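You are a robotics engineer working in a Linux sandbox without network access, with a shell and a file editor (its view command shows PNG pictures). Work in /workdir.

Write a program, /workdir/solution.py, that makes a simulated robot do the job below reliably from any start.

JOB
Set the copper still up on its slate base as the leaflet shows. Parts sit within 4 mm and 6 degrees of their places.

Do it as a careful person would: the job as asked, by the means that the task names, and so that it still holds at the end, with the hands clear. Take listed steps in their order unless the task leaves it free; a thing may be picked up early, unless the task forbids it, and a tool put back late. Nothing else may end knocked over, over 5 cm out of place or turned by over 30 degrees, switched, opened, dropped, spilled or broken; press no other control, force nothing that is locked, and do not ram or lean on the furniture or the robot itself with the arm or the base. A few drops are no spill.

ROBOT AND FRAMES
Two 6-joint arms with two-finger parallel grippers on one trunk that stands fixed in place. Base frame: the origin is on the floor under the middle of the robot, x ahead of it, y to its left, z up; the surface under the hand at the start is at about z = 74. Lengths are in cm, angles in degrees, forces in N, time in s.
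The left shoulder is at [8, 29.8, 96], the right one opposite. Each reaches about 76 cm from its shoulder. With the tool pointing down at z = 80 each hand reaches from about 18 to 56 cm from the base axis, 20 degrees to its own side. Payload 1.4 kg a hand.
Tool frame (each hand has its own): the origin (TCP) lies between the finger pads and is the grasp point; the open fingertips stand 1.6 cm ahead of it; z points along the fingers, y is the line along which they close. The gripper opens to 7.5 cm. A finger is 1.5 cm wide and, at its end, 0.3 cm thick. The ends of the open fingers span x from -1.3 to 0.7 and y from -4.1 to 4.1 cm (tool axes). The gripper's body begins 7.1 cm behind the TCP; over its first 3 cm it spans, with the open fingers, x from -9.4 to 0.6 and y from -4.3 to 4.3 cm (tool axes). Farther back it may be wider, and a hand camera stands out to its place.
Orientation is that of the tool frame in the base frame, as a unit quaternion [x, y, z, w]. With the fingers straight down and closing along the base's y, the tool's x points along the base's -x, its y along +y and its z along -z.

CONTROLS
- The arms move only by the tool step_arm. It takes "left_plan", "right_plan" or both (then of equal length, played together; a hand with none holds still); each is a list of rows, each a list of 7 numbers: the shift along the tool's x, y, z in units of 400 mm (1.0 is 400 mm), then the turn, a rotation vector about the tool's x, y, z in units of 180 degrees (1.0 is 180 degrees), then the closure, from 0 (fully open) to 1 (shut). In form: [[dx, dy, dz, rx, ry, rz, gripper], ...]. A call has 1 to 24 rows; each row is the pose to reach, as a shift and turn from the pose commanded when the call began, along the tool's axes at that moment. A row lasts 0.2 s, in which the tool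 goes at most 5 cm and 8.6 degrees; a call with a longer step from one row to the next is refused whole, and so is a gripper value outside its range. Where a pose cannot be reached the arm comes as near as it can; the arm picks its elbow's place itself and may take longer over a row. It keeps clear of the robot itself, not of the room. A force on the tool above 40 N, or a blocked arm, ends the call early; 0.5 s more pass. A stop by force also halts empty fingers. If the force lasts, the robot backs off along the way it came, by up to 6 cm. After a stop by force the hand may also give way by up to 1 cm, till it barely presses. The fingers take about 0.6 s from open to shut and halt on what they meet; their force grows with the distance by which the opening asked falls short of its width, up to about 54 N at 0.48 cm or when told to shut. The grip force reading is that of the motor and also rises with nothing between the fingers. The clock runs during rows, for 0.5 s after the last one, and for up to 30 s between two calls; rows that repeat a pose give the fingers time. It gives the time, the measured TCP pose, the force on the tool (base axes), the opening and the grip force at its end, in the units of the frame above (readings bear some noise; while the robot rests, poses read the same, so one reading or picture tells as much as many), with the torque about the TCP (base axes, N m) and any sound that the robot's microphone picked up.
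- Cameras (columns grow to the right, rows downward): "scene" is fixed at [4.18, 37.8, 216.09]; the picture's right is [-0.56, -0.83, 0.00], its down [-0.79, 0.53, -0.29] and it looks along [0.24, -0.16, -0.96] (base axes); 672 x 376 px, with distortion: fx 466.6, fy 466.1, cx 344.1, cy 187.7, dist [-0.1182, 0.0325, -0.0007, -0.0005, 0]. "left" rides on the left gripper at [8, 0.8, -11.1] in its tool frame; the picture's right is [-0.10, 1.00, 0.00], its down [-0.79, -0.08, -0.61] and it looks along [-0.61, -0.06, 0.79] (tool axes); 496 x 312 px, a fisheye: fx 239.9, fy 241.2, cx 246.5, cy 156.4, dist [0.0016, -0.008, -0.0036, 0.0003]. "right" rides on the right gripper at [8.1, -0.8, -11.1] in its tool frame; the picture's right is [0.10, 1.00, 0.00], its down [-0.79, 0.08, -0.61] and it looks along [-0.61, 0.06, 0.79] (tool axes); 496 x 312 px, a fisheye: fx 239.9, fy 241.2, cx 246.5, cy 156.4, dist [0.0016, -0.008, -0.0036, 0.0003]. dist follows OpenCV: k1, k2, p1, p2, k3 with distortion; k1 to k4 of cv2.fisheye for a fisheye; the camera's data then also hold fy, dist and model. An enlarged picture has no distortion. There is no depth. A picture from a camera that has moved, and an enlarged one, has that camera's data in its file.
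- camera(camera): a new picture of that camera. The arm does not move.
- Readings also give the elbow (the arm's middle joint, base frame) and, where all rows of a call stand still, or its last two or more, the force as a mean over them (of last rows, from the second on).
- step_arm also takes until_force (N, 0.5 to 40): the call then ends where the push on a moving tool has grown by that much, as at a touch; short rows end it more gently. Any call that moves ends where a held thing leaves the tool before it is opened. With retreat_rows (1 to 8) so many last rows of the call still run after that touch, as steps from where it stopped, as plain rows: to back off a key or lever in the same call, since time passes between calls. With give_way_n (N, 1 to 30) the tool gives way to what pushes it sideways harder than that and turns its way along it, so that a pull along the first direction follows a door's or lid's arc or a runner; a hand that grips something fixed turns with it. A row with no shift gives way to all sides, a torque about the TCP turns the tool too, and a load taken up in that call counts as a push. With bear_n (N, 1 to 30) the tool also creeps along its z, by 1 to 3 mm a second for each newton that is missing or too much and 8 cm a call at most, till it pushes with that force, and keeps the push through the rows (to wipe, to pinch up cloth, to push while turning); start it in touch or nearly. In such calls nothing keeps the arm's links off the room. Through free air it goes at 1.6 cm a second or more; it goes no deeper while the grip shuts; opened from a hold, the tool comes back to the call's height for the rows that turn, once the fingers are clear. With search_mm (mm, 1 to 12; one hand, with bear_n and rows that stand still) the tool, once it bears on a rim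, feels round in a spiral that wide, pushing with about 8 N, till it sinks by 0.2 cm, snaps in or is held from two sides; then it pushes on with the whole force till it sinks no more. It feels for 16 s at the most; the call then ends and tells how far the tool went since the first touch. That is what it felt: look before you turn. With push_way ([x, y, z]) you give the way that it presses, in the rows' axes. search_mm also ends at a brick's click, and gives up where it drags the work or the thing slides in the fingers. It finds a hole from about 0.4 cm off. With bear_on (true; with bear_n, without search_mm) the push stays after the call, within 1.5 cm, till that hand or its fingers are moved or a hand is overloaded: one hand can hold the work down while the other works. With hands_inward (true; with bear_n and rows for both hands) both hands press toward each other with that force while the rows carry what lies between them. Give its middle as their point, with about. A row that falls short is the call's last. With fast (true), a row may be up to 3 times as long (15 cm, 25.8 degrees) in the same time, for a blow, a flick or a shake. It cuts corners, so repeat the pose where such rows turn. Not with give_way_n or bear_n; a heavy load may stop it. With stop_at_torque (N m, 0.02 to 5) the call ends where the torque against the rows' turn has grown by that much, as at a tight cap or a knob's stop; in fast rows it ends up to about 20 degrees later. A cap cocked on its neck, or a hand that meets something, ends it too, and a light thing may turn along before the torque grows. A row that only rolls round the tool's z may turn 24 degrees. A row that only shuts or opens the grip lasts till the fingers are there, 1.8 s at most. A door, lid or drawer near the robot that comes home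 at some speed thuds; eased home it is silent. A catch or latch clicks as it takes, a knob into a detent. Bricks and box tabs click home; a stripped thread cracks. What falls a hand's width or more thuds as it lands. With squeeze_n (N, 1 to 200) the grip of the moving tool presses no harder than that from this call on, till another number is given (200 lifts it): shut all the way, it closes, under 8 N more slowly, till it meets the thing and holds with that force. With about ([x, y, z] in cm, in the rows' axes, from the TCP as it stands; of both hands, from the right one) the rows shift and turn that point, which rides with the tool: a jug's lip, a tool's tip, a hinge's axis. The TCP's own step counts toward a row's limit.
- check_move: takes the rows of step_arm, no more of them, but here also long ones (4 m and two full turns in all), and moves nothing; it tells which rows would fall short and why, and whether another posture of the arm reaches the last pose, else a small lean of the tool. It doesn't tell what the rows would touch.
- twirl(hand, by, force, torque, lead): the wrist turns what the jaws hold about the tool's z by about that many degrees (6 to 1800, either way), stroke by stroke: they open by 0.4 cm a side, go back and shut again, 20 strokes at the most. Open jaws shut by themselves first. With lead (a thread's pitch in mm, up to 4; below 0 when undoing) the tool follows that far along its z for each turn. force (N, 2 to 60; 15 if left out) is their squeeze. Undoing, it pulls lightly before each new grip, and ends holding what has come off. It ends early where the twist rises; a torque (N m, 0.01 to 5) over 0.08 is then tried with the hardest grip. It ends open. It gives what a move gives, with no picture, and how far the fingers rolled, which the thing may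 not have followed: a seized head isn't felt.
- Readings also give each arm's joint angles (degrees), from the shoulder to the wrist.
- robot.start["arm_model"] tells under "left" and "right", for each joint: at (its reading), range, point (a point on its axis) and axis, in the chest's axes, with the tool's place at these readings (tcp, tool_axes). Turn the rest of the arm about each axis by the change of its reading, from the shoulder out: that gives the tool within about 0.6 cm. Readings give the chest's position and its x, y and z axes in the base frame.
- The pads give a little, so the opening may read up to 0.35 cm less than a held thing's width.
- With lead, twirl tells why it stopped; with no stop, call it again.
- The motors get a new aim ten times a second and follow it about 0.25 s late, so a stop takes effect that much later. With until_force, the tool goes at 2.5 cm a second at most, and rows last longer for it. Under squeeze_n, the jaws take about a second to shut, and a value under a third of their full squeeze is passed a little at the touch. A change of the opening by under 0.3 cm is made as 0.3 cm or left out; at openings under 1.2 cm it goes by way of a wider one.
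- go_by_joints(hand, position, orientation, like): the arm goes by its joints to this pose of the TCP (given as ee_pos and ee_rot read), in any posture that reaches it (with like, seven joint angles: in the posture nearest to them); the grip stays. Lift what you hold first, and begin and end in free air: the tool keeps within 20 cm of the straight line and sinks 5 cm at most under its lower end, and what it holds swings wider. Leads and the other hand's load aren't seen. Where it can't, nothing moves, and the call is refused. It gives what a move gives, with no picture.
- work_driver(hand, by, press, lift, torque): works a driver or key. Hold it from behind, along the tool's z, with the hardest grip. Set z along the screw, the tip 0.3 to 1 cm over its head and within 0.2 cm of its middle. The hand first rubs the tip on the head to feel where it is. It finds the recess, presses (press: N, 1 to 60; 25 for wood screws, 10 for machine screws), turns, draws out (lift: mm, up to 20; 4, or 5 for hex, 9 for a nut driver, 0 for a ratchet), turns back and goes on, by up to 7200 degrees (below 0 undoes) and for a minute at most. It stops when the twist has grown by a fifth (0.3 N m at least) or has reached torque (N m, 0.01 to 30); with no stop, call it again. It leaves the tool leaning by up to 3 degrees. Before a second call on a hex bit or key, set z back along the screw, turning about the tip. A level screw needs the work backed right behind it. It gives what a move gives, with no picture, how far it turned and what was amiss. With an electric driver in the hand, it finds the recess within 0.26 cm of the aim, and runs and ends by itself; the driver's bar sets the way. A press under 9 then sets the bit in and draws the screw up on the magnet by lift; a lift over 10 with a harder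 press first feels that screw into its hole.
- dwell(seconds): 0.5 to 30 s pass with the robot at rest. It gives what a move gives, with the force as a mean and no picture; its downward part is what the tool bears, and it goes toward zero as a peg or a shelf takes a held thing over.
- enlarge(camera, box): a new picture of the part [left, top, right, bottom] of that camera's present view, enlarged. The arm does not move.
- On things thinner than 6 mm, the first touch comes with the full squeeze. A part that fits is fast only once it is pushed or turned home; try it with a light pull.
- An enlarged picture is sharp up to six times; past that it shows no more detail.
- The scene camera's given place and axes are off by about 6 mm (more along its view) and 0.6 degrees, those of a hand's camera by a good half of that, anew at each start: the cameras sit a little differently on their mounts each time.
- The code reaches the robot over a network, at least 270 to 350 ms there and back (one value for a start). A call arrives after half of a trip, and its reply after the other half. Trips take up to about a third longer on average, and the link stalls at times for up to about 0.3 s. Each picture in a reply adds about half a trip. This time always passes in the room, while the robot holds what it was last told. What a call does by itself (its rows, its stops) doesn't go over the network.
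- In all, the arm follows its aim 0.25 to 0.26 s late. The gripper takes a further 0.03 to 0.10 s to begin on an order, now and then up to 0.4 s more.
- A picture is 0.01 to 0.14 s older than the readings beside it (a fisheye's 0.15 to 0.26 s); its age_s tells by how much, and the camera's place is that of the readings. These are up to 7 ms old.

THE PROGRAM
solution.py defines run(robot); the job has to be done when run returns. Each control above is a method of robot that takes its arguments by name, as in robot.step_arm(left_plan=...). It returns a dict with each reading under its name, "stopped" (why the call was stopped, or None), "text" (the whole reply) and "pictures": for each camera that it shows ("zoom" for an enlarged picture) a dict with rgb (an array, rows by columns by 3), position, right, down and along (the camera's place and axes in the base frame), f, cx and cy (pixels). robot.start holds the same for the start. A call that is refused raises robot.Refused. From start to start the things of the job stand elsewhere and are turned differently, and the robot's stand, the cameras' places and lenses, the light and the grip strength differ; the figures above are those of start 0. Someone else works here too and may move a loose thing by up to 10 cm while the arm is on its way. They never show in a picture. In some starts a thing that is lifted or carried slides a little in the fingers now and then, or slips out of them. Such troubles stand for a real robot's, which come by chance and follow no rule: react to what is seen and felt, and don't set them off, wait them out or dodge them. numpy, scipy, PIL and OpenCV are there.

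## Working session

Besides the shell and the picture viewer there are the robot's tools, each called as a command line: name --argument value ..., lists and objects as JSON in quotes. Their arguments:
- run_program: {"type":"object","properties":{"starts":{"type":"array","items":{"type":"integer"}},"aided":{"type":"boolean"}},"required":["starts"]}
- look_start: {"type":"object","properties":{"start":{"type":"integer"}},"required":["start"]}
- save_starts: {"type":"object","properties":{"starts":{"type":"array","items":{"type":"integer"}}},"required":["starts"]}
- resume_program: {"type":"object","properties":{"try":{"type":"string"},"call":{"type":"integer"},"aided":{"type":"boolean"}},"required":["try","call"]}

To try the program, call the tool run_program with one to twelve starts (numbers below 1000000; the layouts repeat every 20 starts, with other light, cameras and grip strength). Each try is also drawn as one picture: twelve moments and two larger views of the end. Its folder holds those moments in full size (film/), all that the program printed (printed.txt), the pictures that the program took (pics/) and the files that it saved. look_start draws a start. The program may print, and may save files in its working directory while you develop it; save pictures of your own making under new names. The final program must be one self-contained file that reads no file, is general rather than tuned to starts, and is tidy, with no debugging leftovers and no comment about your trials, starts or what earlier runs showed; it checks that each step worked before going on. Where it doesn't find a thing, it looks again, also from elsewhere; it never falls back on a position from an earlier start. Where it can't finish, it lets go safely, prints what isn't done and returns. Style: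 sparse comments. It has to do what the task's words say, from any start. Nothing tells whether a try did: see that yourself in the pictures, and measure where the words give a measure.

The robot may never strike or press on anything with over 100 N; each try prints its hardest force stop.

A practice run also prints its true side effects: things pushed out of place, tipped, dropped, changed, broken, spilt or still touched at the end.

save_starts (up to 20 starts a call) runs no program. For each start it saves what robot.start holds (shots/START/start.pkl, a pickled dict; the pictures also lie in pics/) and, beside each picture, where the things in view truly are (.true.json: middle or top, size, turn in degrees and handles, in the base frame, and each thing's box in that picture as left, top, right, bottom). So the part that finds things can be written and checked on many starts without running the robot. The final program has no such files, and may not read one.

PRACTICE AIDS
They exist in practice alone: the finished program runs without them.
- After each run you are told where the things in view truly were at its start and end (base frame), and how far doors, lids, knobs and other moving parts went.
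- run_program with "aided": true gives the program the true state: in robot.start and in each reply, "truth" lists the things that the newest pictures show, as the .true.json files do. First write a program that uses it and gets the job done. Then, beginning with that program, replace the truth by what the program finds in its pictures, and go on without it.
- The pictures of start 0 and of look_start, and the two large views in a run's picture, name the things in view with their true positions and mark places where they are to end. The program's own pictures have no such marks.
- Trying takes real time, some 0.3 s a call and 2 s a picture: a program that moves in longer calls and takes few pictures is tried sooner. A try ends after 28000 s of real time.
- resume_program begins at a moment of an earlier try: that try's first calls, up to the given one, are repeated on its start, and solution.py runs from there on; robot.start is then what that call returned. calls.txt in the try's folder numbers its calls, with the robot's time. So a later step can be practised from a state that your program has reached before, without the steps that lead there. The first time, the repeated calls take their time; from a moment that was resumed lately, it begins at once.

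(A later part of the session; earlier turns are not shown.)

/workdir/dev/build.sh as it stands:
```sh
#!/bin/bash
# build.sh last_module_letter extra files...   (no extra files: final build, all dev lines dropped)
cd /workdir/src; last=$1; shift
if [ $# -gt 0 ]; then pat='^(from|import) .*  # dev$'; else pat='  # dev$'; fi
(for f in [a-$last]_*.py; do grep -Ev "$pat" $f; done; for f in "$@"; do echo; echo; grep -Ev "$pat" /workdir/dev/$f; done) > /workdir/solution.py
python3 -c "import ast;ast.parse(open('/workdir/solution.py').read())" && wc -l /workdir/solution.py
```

```bash
cd /workdir/dev; ./build.sh k; sed -n 1,640p /workdir/solution.py
```

```text
2174 /workdir/solution.py
"""Sets up the copper still: finds the parts by their outlines and seats each under camera guidance."""
from contextlib import suppress
from functools import cached_property, lru_cache
from itertools import product

import cv2
import numpy as np
from scipy.spatial import ConvexHull, cKDTree
from scipy.spatial.transform import Rotation

cv2.setNumThreads(1)
rad = np.radians
norm = np.linalg.norm
UP = np.array([0.0, 0.0, 1.0])
TABLE = 74.0


# ---------------------------------------------------------------- poses (4 x 4, cm)

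def unit(v):
    v = np.asarray(v, float)
    return v / np.maximum(norm(v, axis=-1, keepdims=True), 1e-12)


def shift(v):
    v = np.asarray(v, float)
    T = np.zeros(v.shape[:-1] + (4, 4)) + np.eye(4)
    T[..., :3, 3] = v
    return T


def turn(axis, angle):
    T = shift(np.zeros(np.shape(angle) + (3,)))
    j, k = (axis + 1) % 3, (axis + 2) % 3
    T[..., j, j] = T[..., k, k] = np.cos(angle)
    T[..., k, j] = np.sin(angle)
    T[..., j, k] = -np.sin(angle)
    return T


def pose(R, p):
    T = shift(p)
    T[..., :3, :3] = R
    return T


def inv(T):
    R = np.swapaxes(T[..., :3, :3], -1, -2)
    return pose(R, -(R @ T[..., :3, 3:])[..., 0])


def apply(T, points):
    return np.asarray(points, float) @ np.swapaxes(T[..., :3, :3], -1, -2) + (T[..., None, :3, 3] if T.ndim > 2 else T[:3, 3])


def nudge(T, twist):
    """T turned about its own origin by twist[:3] and shifted by twist[3:], both in the outer axes."""
    twist = np.asarray(twist, float)
    return pose(Rotation.from_rotvec(twist[..., :3]).as_matrix() @ T[..., :3, :3], T[..., :3, 3] + twist[..., 3:])


def gap(A, B):
    """The twist that nudges A onto B."""
    R = B[..., :3, :3] @ np.swapaxes(A[..., :3, :3], -1, -2)
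    return np.concatenate([Rotation.from_matrix(R).as_rotvec(), B[..., :3, 3] - A[..., :3, 3]], -1)


def spin_of(T):
    """The turn about z that is nearest to T's."""
    return turn(2, np.arctan2(T[1, 0], T[0, 0]))


def angle(a, b):
    return np.degrees(np.arccos(np.clip((unit(a) * unit(b)).sum(-1), -1, 1)))


# ---------------------------------------------------------------- arm kinematics

SIDE = {"left": 1.0, "right": -1.0}
UPPER, FORE, FORE_UP, LINK = 26.4, np.hypot(24.5, 6.0), np.arctan2(6.0, 24.5), 7.4
WRIST = np.array([-4.4, 0.0, -16.63])
FLIP = np.diag([-1.0, 1.0, -1.0, 1.0])
Q_LO = rad([-140, -88, 14, -88, -88, -118])
Q_HI = rad([140, 118, 175, 88, 88, 118])


def aim(heading, tilt):
    """The tool leaning by tilt from straight down toward heading, its fingers closing level."""
    return turn(2, heading) @ turn(1, -np.asarray(tilt, float)) @ FLIP


def links(side, q):
    """Shoulder, elbow and the two wrist joints, and the pitch of the link between these."""
    a, q2, q4, q5 = np.moveaxis(q, -1, 0)[:4]
    fore = q2 + q4 - np.pi / 2
    pitch = fore + q5 - np.pi / 2
    r = np.cumsum([2 + 0 * a, UPPER * np.sin(q2), FORE * np.cos(FORE_UP - fore), -LINK * np.sin(pitch)], 0)
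    z = np.cumsum([96 + 0 * a, UPPER * np.cos(q2), FORE * np.sin(FORE_UP - fore), -LINK * np.cos(pitch)], 0)
    return np.stack([6 + r * np.cos(a), 30 * side + r * np.sin(a), z], -1), pitch


def fk(side, q):
    points, pitch = links(side, q)
    R = turn(2, q[..., 0]) @ turn(1, pitch) @ turn(0, q[..., 4]) @ turn(2, q[..., 5]) @ FLIP
    return shift(points[3]) @ R @ shift(-WRIST)


def ik(side, T):
    """Joints for a tool pose, and the stretch (cm) that is left in the arm."""
    w = T[..., :3, 3] + T[..., :3, :3] @ WRIST - [6, 30 * side, 96]
    a = np.arctan2(w[..., 1], w[..., 0])
    M = turn(2, -a) @ T @ FLIP
    pitch = np.arctan2(M[..., 0, 2], M[..., 2, 2])
    r = np.hypot(w[..., 0], w[..., 1]) - 2 + LINK * np.sin(pitch)
    z = w[..., 2] + LINK * np.cos(pitch)
    d = np.hypot(r, z)
    bend = np.arccos(np.clip((d * d - UPPER ** 2 - FORE ** 2) / (2 * UPPER * FORE), -1, 1))
    q2 = np.arctan2(r, z) - np.arctan2(FORE * np.sin(bend), UPPER + FORE * np.cos(bend))
    q4 = bend + FORE_UP
    return np.stack([a, q2, q4, pitch - q2 - q4 + np.pi, -np.arcsin(np.clip(M[..., 1, 2], -1, 1)),
                     np.arctan2(M[..., 1, 0], M[..., 1, 1])], -1), UPPER + FORE - d


# ---------------------------------------------------------------- solids
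# outline() lists points on the edges seen from an eye, each as place, tangent and outward direction.
# hits() tells which of the rays from P to P + D pass through the solid. skin() lists points on it.

def spread(lengths, step):
    """Even samples along several stretches: the index of each sample's stretch, and its fraction of it."""
    n = (np.asarray(lengths) / step + 0.6).astype(int)
    k = np.repeat(np.arange(len(n)), n)
    return k, (np.arange(len(k)) - (np.cumsum(n) - n)[k] + 0.5) / n[k]


class Lathe:
    """Turned about z; the closed profile of radii and heights runs anticlockwise."""

    def __init__(self, *profile, at=(0, 0, 0)):
        self.at = np.array(at, float)
        self.p = np.reshape(profile, (-1, 2)).astype(float)
        self.d = np.roll(self.p, -1, 0) - self.p
        self.n = unit(self.d[:, ::-1] * [1, -1])
        self.n[np.abs(self.n[:, 0]) < 1e-4, 0] = 1e-4
        self.c = (self.n * self.p).sum(1)
        a = np.arange(16)[:, None] * np.pi / 8
        r, z = self.p.T
        self.corners = np.stack([r * np.cos(a), r * np.sin(a), z + 0 * a], -1).reshape(-1, 3) + self.at

    def outline(self, eye, step):
        eye = eye - self.at
        rho = max(np.hypot(*eye[:2]), 1e-6)
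        k, t = spread(2 * np.pi * self.p[:, 0], step)
        a, p, m, n = 2 * np.pi * t, self.p[k], self.n[k - 1], self.n[k]
        sight = np.column_stack([rho * np.cos(a), eye[2] + 0 * a]) - p
        front = 1 * ((m * sight).sum(1) > 0) + ((n * sight).sum(1) > 0)
        keep = np.where(front == 1, m[:, 0] * n[:, 1] > m[:, 1] * n[:, 0], (front == 2) & ((m * n).sum(1) < np.where(n[:, 0] < 0, 0.8, 0.755)))
        circles = np.column_stack([a, p, 0 * p, unit(m + n), 1 + 0 * a])[keep]
        cos = (self.c - self.n[:, 1] * eye[2]) / (self.n[:, 0] * rho)
        k, t = spread(norm(self.d, axis=1) * (np.abs(cos) < 1) * (self.n[:, 0] > 0), step)
        sides = np.column_stack([np.arccos(cos[k].clip(-1, 1)), self.p[k] + t[:, None] * self.d[k], unit(self.d[k]), self.n[k], 0 * t])
        a, r, z, tr, tz, nr, nz, level = np.vstack([circles, sides, sides * ([-1] + 7 * [1])]).T
        a = a + np.arctan2(eye[1], eye[0])
        c, s = np.cos(a), np.sin(a)
        return np.column_stack([np.column_stack([r * c, r * s, z]) + self.at,
                                tr * c - level * s, tr * s + level * c, tz, nr * c, nr * s, nz])

    def hits(self, P, D):
        P = P - self.at
        nr, nz = self.n[:, :1], self.n[:, 1:]
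        e, g = self.c[:, None] - nz * P[:, 2], nz * D[:, 2]
        pp, pd, dd = (P[:, :2] ** 2).sum(1), (P[:, :2] * D[:, :2]).sum(1), (D[:, :2] ** 2).sum(1)
        A, B, C = nr ** 2 * dd - g * g + 1e-14, nr ** 2 * pd + e * g, nr ** 2 * pp - e * e
        disc = B * B - A * C
        t = (-B + np.sqrt(np.maximum(disc, 0)) * np.array([1, -1])[:, None, None]) / A
        r = np.sqrt(np.maximum(pp + t * (2 * pd + t * dd), 0)) - self.p[:, :1]
        z = P[:, 2] + t * D[:, 2] - self.p[:, 1:]
        s = r * self.d[:, :1] + z * self.d[:, 1:]
        ok = (disc > 0) & (t > 0) & (t < 1) & (s >= 0) & (s <= (self.d ** 2).sum(1)[:, None])
        return (ok & (np.abs(r * nr + z * nz) < 0.01)).any((0, 1))

    def skin(self, step):
        k, t = spread(norm(self.d, axis=1), step)
        p = np.vstack([self.p, self.p[k] + t[:, None] * self.d[k]])
        k, t = spread(2 * np.pi * p[:, 0], step)
        return np.column_stack([p[k, 0] * np.cos(2 * np.pi * t), p[k, 0] * np.sin(2 * np.pi * t), p[k, 1]]) + self.at


class Hull:
    """The convex solid around some corners."""

    def __init__(self, corners):
        self.corners = np.array(corners, float)
        hull = ConvexHull(self.corners)
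        normals = hull.equations[:, :3]
        self.planes = np.unique(hull.equations.round(6), axis=0)
        self.a, self.b, self.m, self.n = np.swapaxes(
            [(*self.corners[np.delete(hull.simplices[i], k)], normals[i], normals[j])
             for i, near in enumerate(hull.neighbors) for k, j in enumerate(near)
             if i < j and normals[i] @ normals[j] < 0.999], 0, 1)

    def outline(self, eye, step):
        front = 1 * ((self.m * (eye - self.a)).sum(1) > 0) + ((self.n * (eye - self.a)).sum(1) > 0)
        keep = (front == 1) | ((front == 2) & ((self.m * self.n).sum(1) < 0.5))
        d = self.b - self.a
        k, t = spread(norm(d, axis=1) * keep, step)
        return np.hstack([self.a[k] + t[:, None] * d[k], unit(d)[k], unit(self.m + self.n)[k]])

    def hits(self, P, D):
        rate = D @ self.planes[:, :3].T + 1e-12
        t = -(P @ self.planes[:, :3].T + self.planes[:, 3]) / rate
        return np.where(rate < 0, t, 0).max(1).clip(0) < np.where(rate > 0, t, 1).min(1).clip(None, 1)

    def skin(self, step):
        k, t = spread(norm(self.b - self.a, axis=1), step)
        return np.vstack([self.corners, self.a[k] + t[:, None] * (self.b - self.a)[k]])

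    def distance(self, P):
        return (self.planes[:, :3].astype(np.float32) @ P.T + self.planes[:, 3:].astype(np.float32)).max(0)


class Tube:
    """A round tube along a polyline."""

    def __init__(self, points, radius):
        p = np.array(points, float).reshape(-1, 3)
        self.a, self.d, self.r = p[:-1], np.diff(p, axis=0), radius
        self.s = np.r_[0, np.cumsum(norm(self.d, axis=1))]
        self.corners = (p[:, None] + radius * np.vstack([np.eye(3), -np.eye(3)])).reshape(-1, 3)

    def outline(self, eye, step):
        s = spread(self.s[-1:], step)[1] * self.s[-1]
        k = np.searchsorted(self.s, s) - 1
        T = unit(self.d[k])
        P = self.a[k] + T * (s - self.s[k])[:, None]
        out = unit(np.cross(T, eye - P))
        return np.vstack([np.hstack([P + self.r * o, T, o]) for o in (out, -out)])

    def hits(self, P, D):
        dd, aa, ad = (D * D).sum(1)[:, None], (self.d ** 2).sum(1), D @ self.d.T
        wd = (P * D).sum(1)[:, None] - D @ self.a.T
        wa = P @ self.d.T - (self.a * self.d).sum(1)
        ww = (P * P).sum(1)[:, None] - 2 * P @ self.a.T + (self.a ** 2).sum(1)
        s = ((wa * dd - wd * ad) / (aa * dd - ad * ad + 1e-9)).clip(0, 1)
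        t = ((s * ad - wd) / dd).clip(0, 1)
        return (ww + t * t * dd + s * s * aa + 2 * (t * wd - s * wa - s * t * ad) < self.r ** 2).any(1)

    def skin(self, step):
        return np.vstack([self.outline(np.array(eye), step)[:, :3] for eye in ([0, 0, 99], [0, 99, 0], [0, 99, 99], [0, -99, 99])])


def box(x, y, z, yaw=0.0):
    return Hull(apply(turn(2, rad(yaw)), [[a, b, c] for a in x for b in y for c in z]))


def thinned(points, step):
    return points[np.unique((points / step).round(), axis=0, return_index=True)[1]]


class Shape:
    """Some solids that move as one."""

    def __init__(self, *solids):
        self.solids = solids
        self.corners = np.vstack([s.corners for s in solids])
        self.low, self.high = self.corners.min(0), self.corners.max(0)
        self.middle = (self.low + self.high) / 2
        self.radius = norm(self.corners - self.middle, axis=1).max()

    @cached_property
    def skin(self):
        return thinned(np.vstack([s.skin(0.4) for s in self.solids]), 0.4)

    def hides(self, points, eye):
        points = points + 0.1 * unit(eye - points)
        D = eye - points
        t = (((self.middle - points) * D).sum(1) / (D * D).sum(1)).clip(0, 1)
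        hidden = norm(points + t[:, None] * D - self.middle, axis=1) < self.radius
        if hidden.any():
            hidden[hidden] = np.any([s.hits(points[hidden], D[hidden]) for s in self.solids], 0)
        return hidden

    def outline(self, eye, step):
        rows = np.vstack([s.outline(eye, step) for s in self.solids])
        return rows[~self.hides(rows[:, :3] + 0.03 * rows[:, 6:], eye)]


# ---------------------------------------------------------------- matching shapes to pictures
# Poses here are in the camera's axes; blockers are (shape, pose) pairs that may stand in front.

OPPONENT = np.array([[0.33, 0.6, 0.3], [0.33, -0.6, 0.3], [0.33, 0.0, -0.6]], np.float32)


def sample(image, at):
    at = np.asarray(at, np.float32)
    return cv2.remap(image, at.reshape(len(at), -1, 2), None, cv2.INTER_LINEAR).reshape(at.shape[:-1] + image.shape[2:])


def doubled(n):
    return np.column_stack([n[:, 0] ** 2 - n[:, 1] ** 2, 2 * n[:, 0] * n[:, 1]])


class Match:
    """A fitted pose, with how much of the outline the picture bears out and the normal equations there."""

    def __init__(self, T, score=0.0, count=0, H=None, b=None):
        self.T, self.score, self.count, self.H, self.b = T, score, count, H, b


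class Picture:
    def __init__(self, shot):
        self.rgb = shot["rgb"].astype(np.float32)
        self.f, self.centre = shot["f"], np.array([shot["cx"], shot["cy"]])
        self.size = np.array(self.rgb.shape[1::-1])
        self.levels = {}

    def edges(self, level):
        """The squared gradient with its angle doubled, and the value that counts as a faint edge."""
        if level not in self.levels:
            tone = self.rgb @ OPPONENT
            for _ in range(level):
                tone = cv2.pyrDown(tone)
            tone = cv2.GaussianBlur(tone, (0, 0), 0.6 if level else 0.9)
            gx, gy = (cv2.Scharr(tone, cv2.CV_32F, *d, scale=1 / 32) for d in ((1, 0), (0, 1)))
            field = np.dstack([(gx * gx - gy * gy).sum(2), 2 * (gx * gy).sum(2)])
            self.levels[level] = field, np.clip(8 * np.median(norm(field[::3, ::3], axis=2)), 2 + 2 * level, 12)
        return self.levels[level]

    def project(self, X):
        return X[..., :2] / np.maximum(X[..., 2:], 0.1) * self.f + self.centre

    def shows(self, X, blockers, border=3):
        u = self.project(X)
        ok = ((u > border) & (u < self.size - 1 - border)).all(1) & (X[:, 2] > 1)
        for shape, T in blockers:
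            back = inv(T)
            ok[ok] = ~shape.hides(apply(back, X[ok]), back[:3, 3])
        return ok

    def scale(self, shape, T):
        return self.f / max(apply(T, shape.middle)[2], 5)

    def contour(self, shape, T, blockers, step):
        """The visible outline: pixels, their normals, and how a twist moves them along these."""
        rows = shape.outline(inv(T)[:3, 3], step / self.scale(shape, T))
        X, t = apply(T, rows[:, :3]), rows[:, 3:6] @ T[:3, :3].T
        ok = self.shows(X + 0.03 * rows[:, 6:] @ T[:3, :3].T, blockers)
        X, t = X[ok], t[ok]
        n = unit(t[:, :2] * X[:, 2:] - X[:, :2] * t[:, 2:])[:, ::-1] * [1, -1]
        g = np.column_stack([n, -(n * X[:, :2]).sum(1) / X[:, 2]]) * self.f / X[:, 2:]
        return self.project(X), n, np.hstack([np.cross(X - T[:3, 3], g), g])

    def crossings(self, u, n, reach, level):
        """Offsets and strengths of the clearest edges along each normal."""
        field, faint = self.edges(level)
        s = np.arange(-int(reach / 2 ** level) - 2, int(reach / 2 ** level) + 3)
        at = u[:, None] / 2 ** level + s[:, None] * n[:, None]
        along = 1.5 * n[:, None, ::-1] * [1, -1]
        m = sum(sample(field, at + k * along) for k in (-1, 0, 1)) / 3
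        m = np.sqrt(np.maximum((m * doubled(n)[:, None]).sum(2), 0))
        a, b, c = m[:, :-2], m[:, 1:-1], m[:, 2:]
        strength = ((b >= a) & (b > c)) * b * b / (b * b + faint)
        offset = (s[1:-1] + np.clip(0.5 * (a - c) / (a - 2 * b + c - 1e-6), -1, 1)) * 2 ** level
        best = np.argsort(-strength, 1)[:, :6]
        return np.take_along_axis(offset, best, 1), np.take_along_axis(strength, best, 1)

    def slide(self, u, n, spread_px, level, count):
        """The shifts at which an outline lies best on the picture's edges."""
        field, faint = self.edges(level)
        u, reach = u / 2 ** level, int(min(3 * spread_px, self.size[0]) / 2 ** level) + 2
        low = np.floor(u.min(0)).astype(int)
        w, h = np.ceil(u.max(0)).astype(int) - low + 1
        template = np.zeros((h, w, 2), np.float32)
        np.add.at(template, tuple((np.round(u).astype(int) - low).T[::-1]), doubled(n) / len(u))
        crop = cv2.warpAffine(field, np.column_stack([np.eye(2), reach - low]), (int(w + 2 * reach), int(h + 2 * reach)))
        crop = cv2.GaussianBlur(crop / (norm(crop, axis=2, keepdims=True) + 3 * faint).astype(np.float32), (0, 0), 0.8)
        d = np.mgrid[-reach:reach + 1, -reach:reach + 1][::-1].transpose(1, 2, 0) * 2 ** level
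        score = cv2.matchTemplate(crop, template, cv2.TM_CCORR) - 0.008 * ((d / spread_px) ** 2).sum(2)
        peaks = (score >= cv2.dilate(score, np.ones((5, 5)))) & (score >= score.max() - 0.25 * abs(score.max()))
        return d[peaks][np.argsort(-score[peaks])[:count]]

    def polish(self, shape, T, guess, stiffness, blockers, step, widths, level, starts):
        """Draws the outline onto the edges within ever narrower widths, from several starting twists."""
        u, n, J = self.contour(shape, T, blockers, step)
        if len(u) < 12:
            return Match(T)
        offset, strength = self.crossings(u, n, 2.5 * widths[0] + np.abs(J @ starts.T).max(), level)
        off, x = gap(guess, T), starts.copy()
        worth = min(1, 40 / len(u))
        for width in widths:
            r = offset - (x @ J.T)[..., None]
            k = strength * np.exp(-0.5 * (r / width) ** 2)
            total = k.sum(2)
            w = total / (total + 0.15) * worth / width ** 2
            H = np.einsum("hn,ni,nj->hij", w, J, J, optimize=True)
            b = (w * (k * offset).sum(2) / (total + 1e-9)) @ J
            x = np.linalg.solve(H + stiffness, (b - stiffness @ off)[..., None])[..., 0]
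        r = offset - (x @ J.T)[..., None]
        score = (strength * np.exp(-0.5 * (r / (1.3 * width)) ** 2)).max(2).mean(1)
        best = np.argmax(score - 0.004 * (((x + off) @ stiffness) * (x + off)).sum(1))
        return Match(nudge(T, x[best]), score[best], len(u) * step, H[best], b[best] - H[best] @ x[best])

    def fit(self, shape, guess, cov, blockers=(), tries=2):
        scale = self.scale(shape, guess)
        size = scale * shape.radius
        step = np.clip(min(size, 250) / 22, 2.5, 8)
        u, n, J = self.contour(shape, guess, blockers, step)
        if len(u) < 12:
            return Match(guess)
        stiffness = np.linalg.inv(cov + 1e-8 * np.eye(6))
        doubt = np.sqrt(np.percentile(((J @ cov) * J).sum(1), 90))
        level = int(np.clip(np.log2(max(min(size / 22, doubt), 1)), 0, 3))
        middle = apply(guess, shape.middle)
        shifts = self.slide(u, n, doubt, level, tries) if doubt > 2 else [(0, 0)]
        ray = np.r_[0, 0, 0, unit(middle)]
        depths = np.linspace(-1, 1, 5)[:, None] * ray * min(1.5 * np.sqrt(ray @ cov @ ray), 0.1 * norm(middle))
        fine = np.hypot(0.6, 0.012 * scale)
        coarse = max(np.clip(doubt, 0, size / 25), 1.3 * fine)
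        found = []
        for du, dv in shifts:
            m = Match(nudge(guess, [0, 0, 0, du / scale, dv / scale, 0]))
            for widths, lev, starts in ((np.geomspace(coarse, max(coarse / 2.5, fine), 7), max(level - 1, 0), depths),
                                        (np.geomspace(max(coarse / 2.5, 1.5 * fine), fine, 6), 0, np.zeros((1, 6)))):
                m = self.polish(shape, m.T, guess, stiffness, blockers, step, widths, lev, starts)
            found.append(m)
        return max(found, key=lambda m: m.score - 0.004 * gap(guess, m.T) @ stiffness @ gap(guess, m.T))


# ---------------------------------------------------------------- the kit
# Each part's origin is the middle of its foot.

def slab():
    return Hull(np.vstack([box((a - 13, 13 - a), (b - 6, 6 - b), (.15 + c, 1.8 - c)).corners for a, b, c in .13 * (1 - np.eye(3))]))


def ring(r, x):
    return Lathe(r, 1.8, 2.48, 1.8, 2.48, 2.35, 2.4, 2.5, r + .15, 2.5, r, 2.35, at=(x, 0, 0))


def tripod(h):
    return Shape(Lathe(2.72, 0, 2.96, 0, 2.96, .8, 2.59, .8, 2.59, .08),
                 Lathe(2.34, h - .9, 2.96, h - .9, 2.96, h, 2.49, h, 2.34, h - .15),
                 *[box((2.62, 2.92), (-.42, .42), (.8, h - .9), yaw) for yaw in (30, 150, 270)])


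def knob(foot, z):
    return Lathe(0, foot, .25, foot, .25, z - 1.2, .54, z - 1.2, .65, z - 1.07, .65, z - .1, .54, z, 0, z)


def helix():
    t = np.linspace(0, 5, 91)
    r = 2.05 * np.minimum(1, np.minimum(t, 5 - t) / 0.34)
    return Tube(np.column_stack([r * np.cos(2 * np.pi * t), r * np.sin(2 * np.pi * t), 1.93 + 1.03 * t]), 0.29)


def hole(r, x):
    return Lathe(r, 1.9, r + .1, 1.9, r + .1, 1.91, r, 2, at=(x, 0, 0))


def board():
    """The leaflet in strips, so that its slope counts as an obstacle, and the dark panel printed on it."""
    strips = [box((-21, 21), (0, .02), z) for z in ((.2, 9.5), (9.5, 18.3), (18.3, 30))] + [box((4.5, 19.3), (-.02, 0), (1.35, 8.1))]
    shape = Shape(*[Hull(apply(SHEET, s.corners)) for s in strips])
    shape.middle = shape.solids[-1].corners.mean(0)
    shape.radius = norm(shape.corners - shape.middle, axis=1).max()
    return shape


SHEET = shift([0, -9.65, 0]) @ turn(0, rad(-28))
NECK = np.array([[-5.8, 0, 5.68], [-2.5, 0, 6.29], [2.85, 0, 5.53], [5.9, 0, 3.93], [6.5, 0, 2.9], [6.5, 0, 1.5]])

SHAPES = {
    "base": Shape(slab(), ring(1.88, -6.5), ring(1.68, 6.5)),
    "leaflet": board(),
    "rest": Shape(box((-8.49, 8.49), (-2.2, 2.2), (0, 1.38)), box((-7.89, -5.11), (-1.39, 1.39), (1.38, 4.7))),
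    "block": Shape(box((-9.5, 9.5), (-2.8, 2.8), (0, 2)), hole(.56, -7), hole(.37, 0), hole(.32, 7.5)),
    "burner": Shape(Lathe(0, 0, 1.65, 0, 1.77, .12, 1.77, 1.96, 1.57, 2.16, .49, 2.53, .49, 3.03, .32, 3.03, .32, 3.5, 0, 3.6)),
    "bottle": Shape(Lathe(0, 0, 1.52, 0, 1.58, .06, 1.58, 3.47, 1.38, 4.07, .84, 4.45, .84, 5.44, .67, 5.44, .54, 5.27,
                          .54, 4.19, 0, 4.19)),
    "funnel": Shape(Lathe(.29, 0, .37, 0, .47, .12, .47, 1.07, .89, 1.07, .89, 1.38, 1.79, 2.45, 1.79, 3.27, 1.68, 3.27,
                          1.68, 2.47, .29, .87)),
    "low tripod": tripod(5.4),
    "tall tripod": tripod(9.8),
    "pot": Shape(Lathe(0, 0, 2.14, 0, 2.18, .69, 3.1, .69, 3.87, 1.42, 4.21, 2.48, 4.21, 2.95, 3.87, 4.06, 2.8, 5.18,
                       2.8, 6.37, 2.84, 6.37, 2.84, 6.57, 2.62, 6.57, 2.62, 5.18, 2.22, 5.18, 2.22, .98, 0, .98)),
    "bucket": Shape(Lathe(0, 0, 2.16, 0, 2.2, .67, 2.78, .67, 2.78, 6.76, 2.83, 6.76, 2.83, 6.98, 2.62, 6.98, 2.62, .84, 0, .84)),
    "steam plate": Shape(Lathe(0, 0, 2.44, 0, 2.44, .25, 0, .25), knob(.25, 2.7)),
    "coil": Shape(Lathe(0, 0, .15, 0, .29, .25, .29, 1.61, 1.19, 1.61, 1.19, 1.78, 0, 1.78), helix(),
                  Lathe(0, 7, .29, 7, .84, 7.8, .84, 9.8, .71, 9.8, .56, 9.6, .56, 8.6, 0, 8.6)),
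    "column": Shape(Lathe(2.22, 0, 2.37, 0, 2.55, .78, 2.79, .78, 2.79, 5.57, 2.83, 5.57, 2.83, 5.79, 2.62, 5.79,
                          2.62, 2.58, 2.22, 2.58)),
    "basket": Shape(Lathe(0, 0, 2.32, 0, 2.44, .19, 2.44, 2.19, 2.33, 2.19, 2.33, 1.88, 0, 1.88), knob(1.89, 4.52)),
    "dome": Shape(Lathe(0, 0, 2.38, 0, 2.6, .8, 2.86, .8, 2.95, 1.64, 2.95, 2.14, 2.61, 3.07, 1.82, 3.87, 1.14, 4.33,
                        .85, 4.63, .85, 5.8, .72, 5.8, .55, 5.54, .55, 4.5, 0, 4.5)),
    "pipe": Shape(Lathe(0, 3.3, .48, 3.3, .48, 4.3, .85, 4.3, .85, 4.8, .74, 4.8, .74, 7.2, .43, 7.2, .29, 7.08, .29, 6, 0, 6,
                        at=(-6.5, 0, 0)), Tube(NECK, 0.58),
                  Lathe(0, 0, .48, 0, .48, 1, .84, 1, .84, 1.5, 0, 1.5, at=(6.5, 0, 0))),
    "thermometer": Shape(Lathe(0, 0, .12, 0, .24, .19, .24, 1.39, 1.48, 1.39, 1.6, 1.5, 1.6, 2.59, 1.43, 2.7, 0, 2.7)),
}

# Mean and spread of log(red / green), log(blue / green) and log(green), taken against the table's.
MATERIALS = {
    "table": (0, 0, -.05, .025, .035, .3),
    "slate": (-.07, .17, -.87, .05, .07, .25),
    "wood": (.18, -.2, -.3, .045, .06, .3),
    "copper": (.55, -.38, -.85, .2, .15, .5),
    "brass": (.2, -.63, -.45, .07, .17, .35),
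    "blue": (-.2, .67, -.87, .15, .22, .4),
    "iron": (-.01, .04, -1.05, .04, .06, .28),
    "steel": (-.04, .13, -.33, .04, .06, .25),
    "sheen": (-.005, .055, -.25, .02, .022, .16),
    "white": (-.035, .125, .12, .035, .045, .22),
    "lavender": (.01, .35, -.85, .07, .15, .3),
}
MADE_OF = {
    "base": "slate iron", "leaflet": "iron slate", "rest": "wood", "block": "wood", "burner": "brass", "bottle": "blue",
    "funnel": "steel slate white sheen", "low tripod": "iron slate", "tall tripod": "iron slate", "pot": "copper", "bucket": "copper",
    "steam plate": "copper brass", "coil": "copper brass", "column": "copper", "basket": "lavender steel iron brass",
    "dome": "copper", "pipe": "copper brass", "thermometer": "white steel",
}

# The turns (degrees) to try for things that don't look the same all round.
YAWS = {"base": range(0, 180, 10), "leaflet": range(-125, -54, 7), "rest": range(0, 360, 12), "block": range(0, 180, 12),
        "pipe": range(0, 360, 10), "low tripod": range(0, 120, 12), "tall tripod": range(0, 120, 12), "coil": range(0, 360, 60)}

# Spots that are lighter than those opposite: the base's labels, and the wood across from the block's wide hole.
MARKS = {"base": [[x + d, y, 1.8] for x in (-6.5, 6.5) for d in np.linspace(-2, 2, 21) for y in (-4, -4.4, -4.8)],
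         "block": [[6.8 + x, y, 2] for x in (-.2, 0, .2) for y in (-.25, 0, .25)]}

# In the leaflet's order: what a part sits on, where on that, how far it sinks in from the first touch,
# and how far above its seat it is free to move sideways.
STEPS = {
    "burner": ("base", (-6.5, 0, 1.8), 0.7, 0.7),
    "bottle": ("base", (6.5, 0, 1.8), 0.7, 0.7),
    "funnel": ("bottle", (0, 0, 4.37), 1.1, 1.1),
    "low tripod": ("base", (-6.5, 0, 1.8), 0.7, 3.6),
    "tall tripod": ("base", (6.5, 0, 1.8), 0.7, 7.8),
    "pot": ("low tripod", (0, 0, 4.7), 0.7, 0.7),
    "bucket": ("tall tripod", (0, 0, 9.1), 0.7, 0.7),
    "steam plate": ("pot", (0, 0, 5.18), 1.4, 1.4),
    "coil": ("bucket", (0, 0, -0.85), 1.7, 7.9),
    "column": ("pot", (0, 0, 5.8), 0.8, 2.1),
    "basket": ("column", (0, 0, 2.58), 3.2, 3.2),
    "dome": ("column", (0, 0, 5.0), 0.8, 1.3),
    "pipe": ("dome", (0, 0, 4.8), 1.0, 1.0),
    "thermometer": ("pipe", (-6.5, 0, 5.8), 1.4, 1.4),
}

STEMS = {"funnel": 1.07, "coil": 1.61, "thermometer": 1.39}

# Heights at which a part can be pinched, each with its width there and a reluctance.
GRIPS = {
    "burner": [(2.1, 3.55, 0)],
    "bottle": [(2.9, 3.2, 0), (5.5, 1.7, 1)],
    "funnel": [(3.0, 3.6, 0)],
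    "low tripod": [(5.1, 5.9, 0)],
    "tall tripod": [(9.5, 5.9, 0)],
    "pot": [(6.3, 5.7, 0)],
    "bucket": [(6.0, 5.6, 0)],
    "steam plate": [(2.3, 1.3, 0)],
    "coil": [(9.1, 1.7, 0)],
    "column": [(4.8, 5.6, 0)],
    "basket": [(4.2, 1.3, 0)],
    "dome": [(5.7, 1.7, 0), (2.1, 5.9, 2)],
    "pipe": [(6.3, 1.5, 1)],
    "thermometer": [(2.35, 3.2, 0), (2.8, 3.2, 1)],
}

# Heights and widths at which a fallen part can be pinched to shift it or turn it over.
HOLDS = {
    "burner": [(1.0, 3.55)],
    "bottle": [(0.6, 3.2), (2.6, 3.2), (5.1, 1.7)],
    "funnel": [(0.4, 0.95), (1.2, 1.8), (2.9, 3.6)],
    "low tripod": [(0.4, 5.9), (5.0, 5.9)],
    "tall tripod": [(0.4, 5.9), (9.4, 5.9)],
    "pot": [(0.05, 4.3), (6.1, 5.7)],
    "bucket": [(1.1, 5.6), (3.6, 5.6), (6.3, 5.6)],
    "steam plate": [(0.1, 4.9), (2.1, 1.3)],
    "coil": [(2.9, 4.7), (6.0, 4.7), (9.0, 1.7)],
    "column": [(1.2, 5.6), (3.2, 5.6), (5.2, 5.6)],
    "basket": [(1.1, 4.9), (3.9, 1.3)],
    "dome": [(1.6, 5.9), (5.4, 1.7)],
    "pipe": [(0.45, 0.95), (1.25, 1.7)],
    "thermometer": [(2.1, 3.2)],
}

# How far from its axis a fallen part can be pinched from end to end.
ENDWISE = {"bottle": 0.3, "low tripod": 2.6, "pot": 2.3, "column": 2.4}


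# ---------------------------------------------------------------- the hand, in the tool's axes

OPEN = 7.5
PAD = np.array([-0.15, 0.0, 0.8])
FINGER_EDGE = np.array([[.63, 1.5, -3], [.6, .76, -1.15], [.61, .26, 1.56], [.53, 0, 1.6], [-.53, 0, 1.52], [-1.71, 0, .21], [-3.45, 0, -2.5]])
FINGERTIPS = Shape(*[Tube((FINGER_EDGE + [0, OPEN / 2, 0]) * [1, side, 1], 0.0) for side in (1, -1)])


@lru_cache(maxsize=None)
def hand(width, grow=0.0):
    """Two hulls for each finger, then the body and the motor."""
    def blade(way, *rows):
        return Hull([[x + grow * np.sign(x), way * (width / 2 + y), z + grow]
                     for z, back, thick in rows for x in (back, .62) for y in (-grow, thick + grow)])
    kink = (-1.15, -2.6, .76)
    fingers = [blade(way, kink, *rows) for way in (1, -1)
               for rows in ([(1.58, -.53, .27), (.21, -1.71, .52)], [(-4.5, -4.8, 2.1), (-6.4, -4.8, 2.3)])]
    half = max(width / 2 + 2.4, 4.4)
    return Shape(*fingers, box((-9.4, .8), (-half, half), (-10, -6)), box((-7.4, -1.4), (-3, 3), (-19, -10)))


@lru_cache(maxsize=None)
def hand_hulls(side, width):
    lens = apply(shift([8.75, 0.8 * side, -12.05]) @ turn(1, rad(-37.6)), box(*[(-1.15, 1.15)] * 3).corners)
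    return [*hand(width).solids, Hull([*lens, [-1, .5, -12], [-1, -.5, -12], [-1, 0, -13]])]


@lru_cache(maxsize=None)
def hand_points(side, width):
    hulls = hand_hulls(side, width)
    return np.vstack([thinned(np.vstack([s.skin(1.5) for s in hulls[:4]]), 0.5), thinned(np.vstack([s.skin(2.5) for s in hulls[4:]]), 1)])


# ---------------------------------------------------------------- what is known, and how well
# One Kalman filter holds the errors of both arms and the poses of all things.

def carry(origin, to):
    """Turns a twist about one point into the same motion about another."""
    x, y, z = to - origin
    M = np.eye(6)
    M[3:, :3] = [[0, z, -y], [-z, 0, x], [y, -x, 0]]
    return M


def both(T):
    return np.kron(np.eye(2), T[:3, :3])


def doubt(tilt, yaw, level, height):
    return np.array([rad(tilt), rad(tilt), rad(yaw), level, level, height])
```

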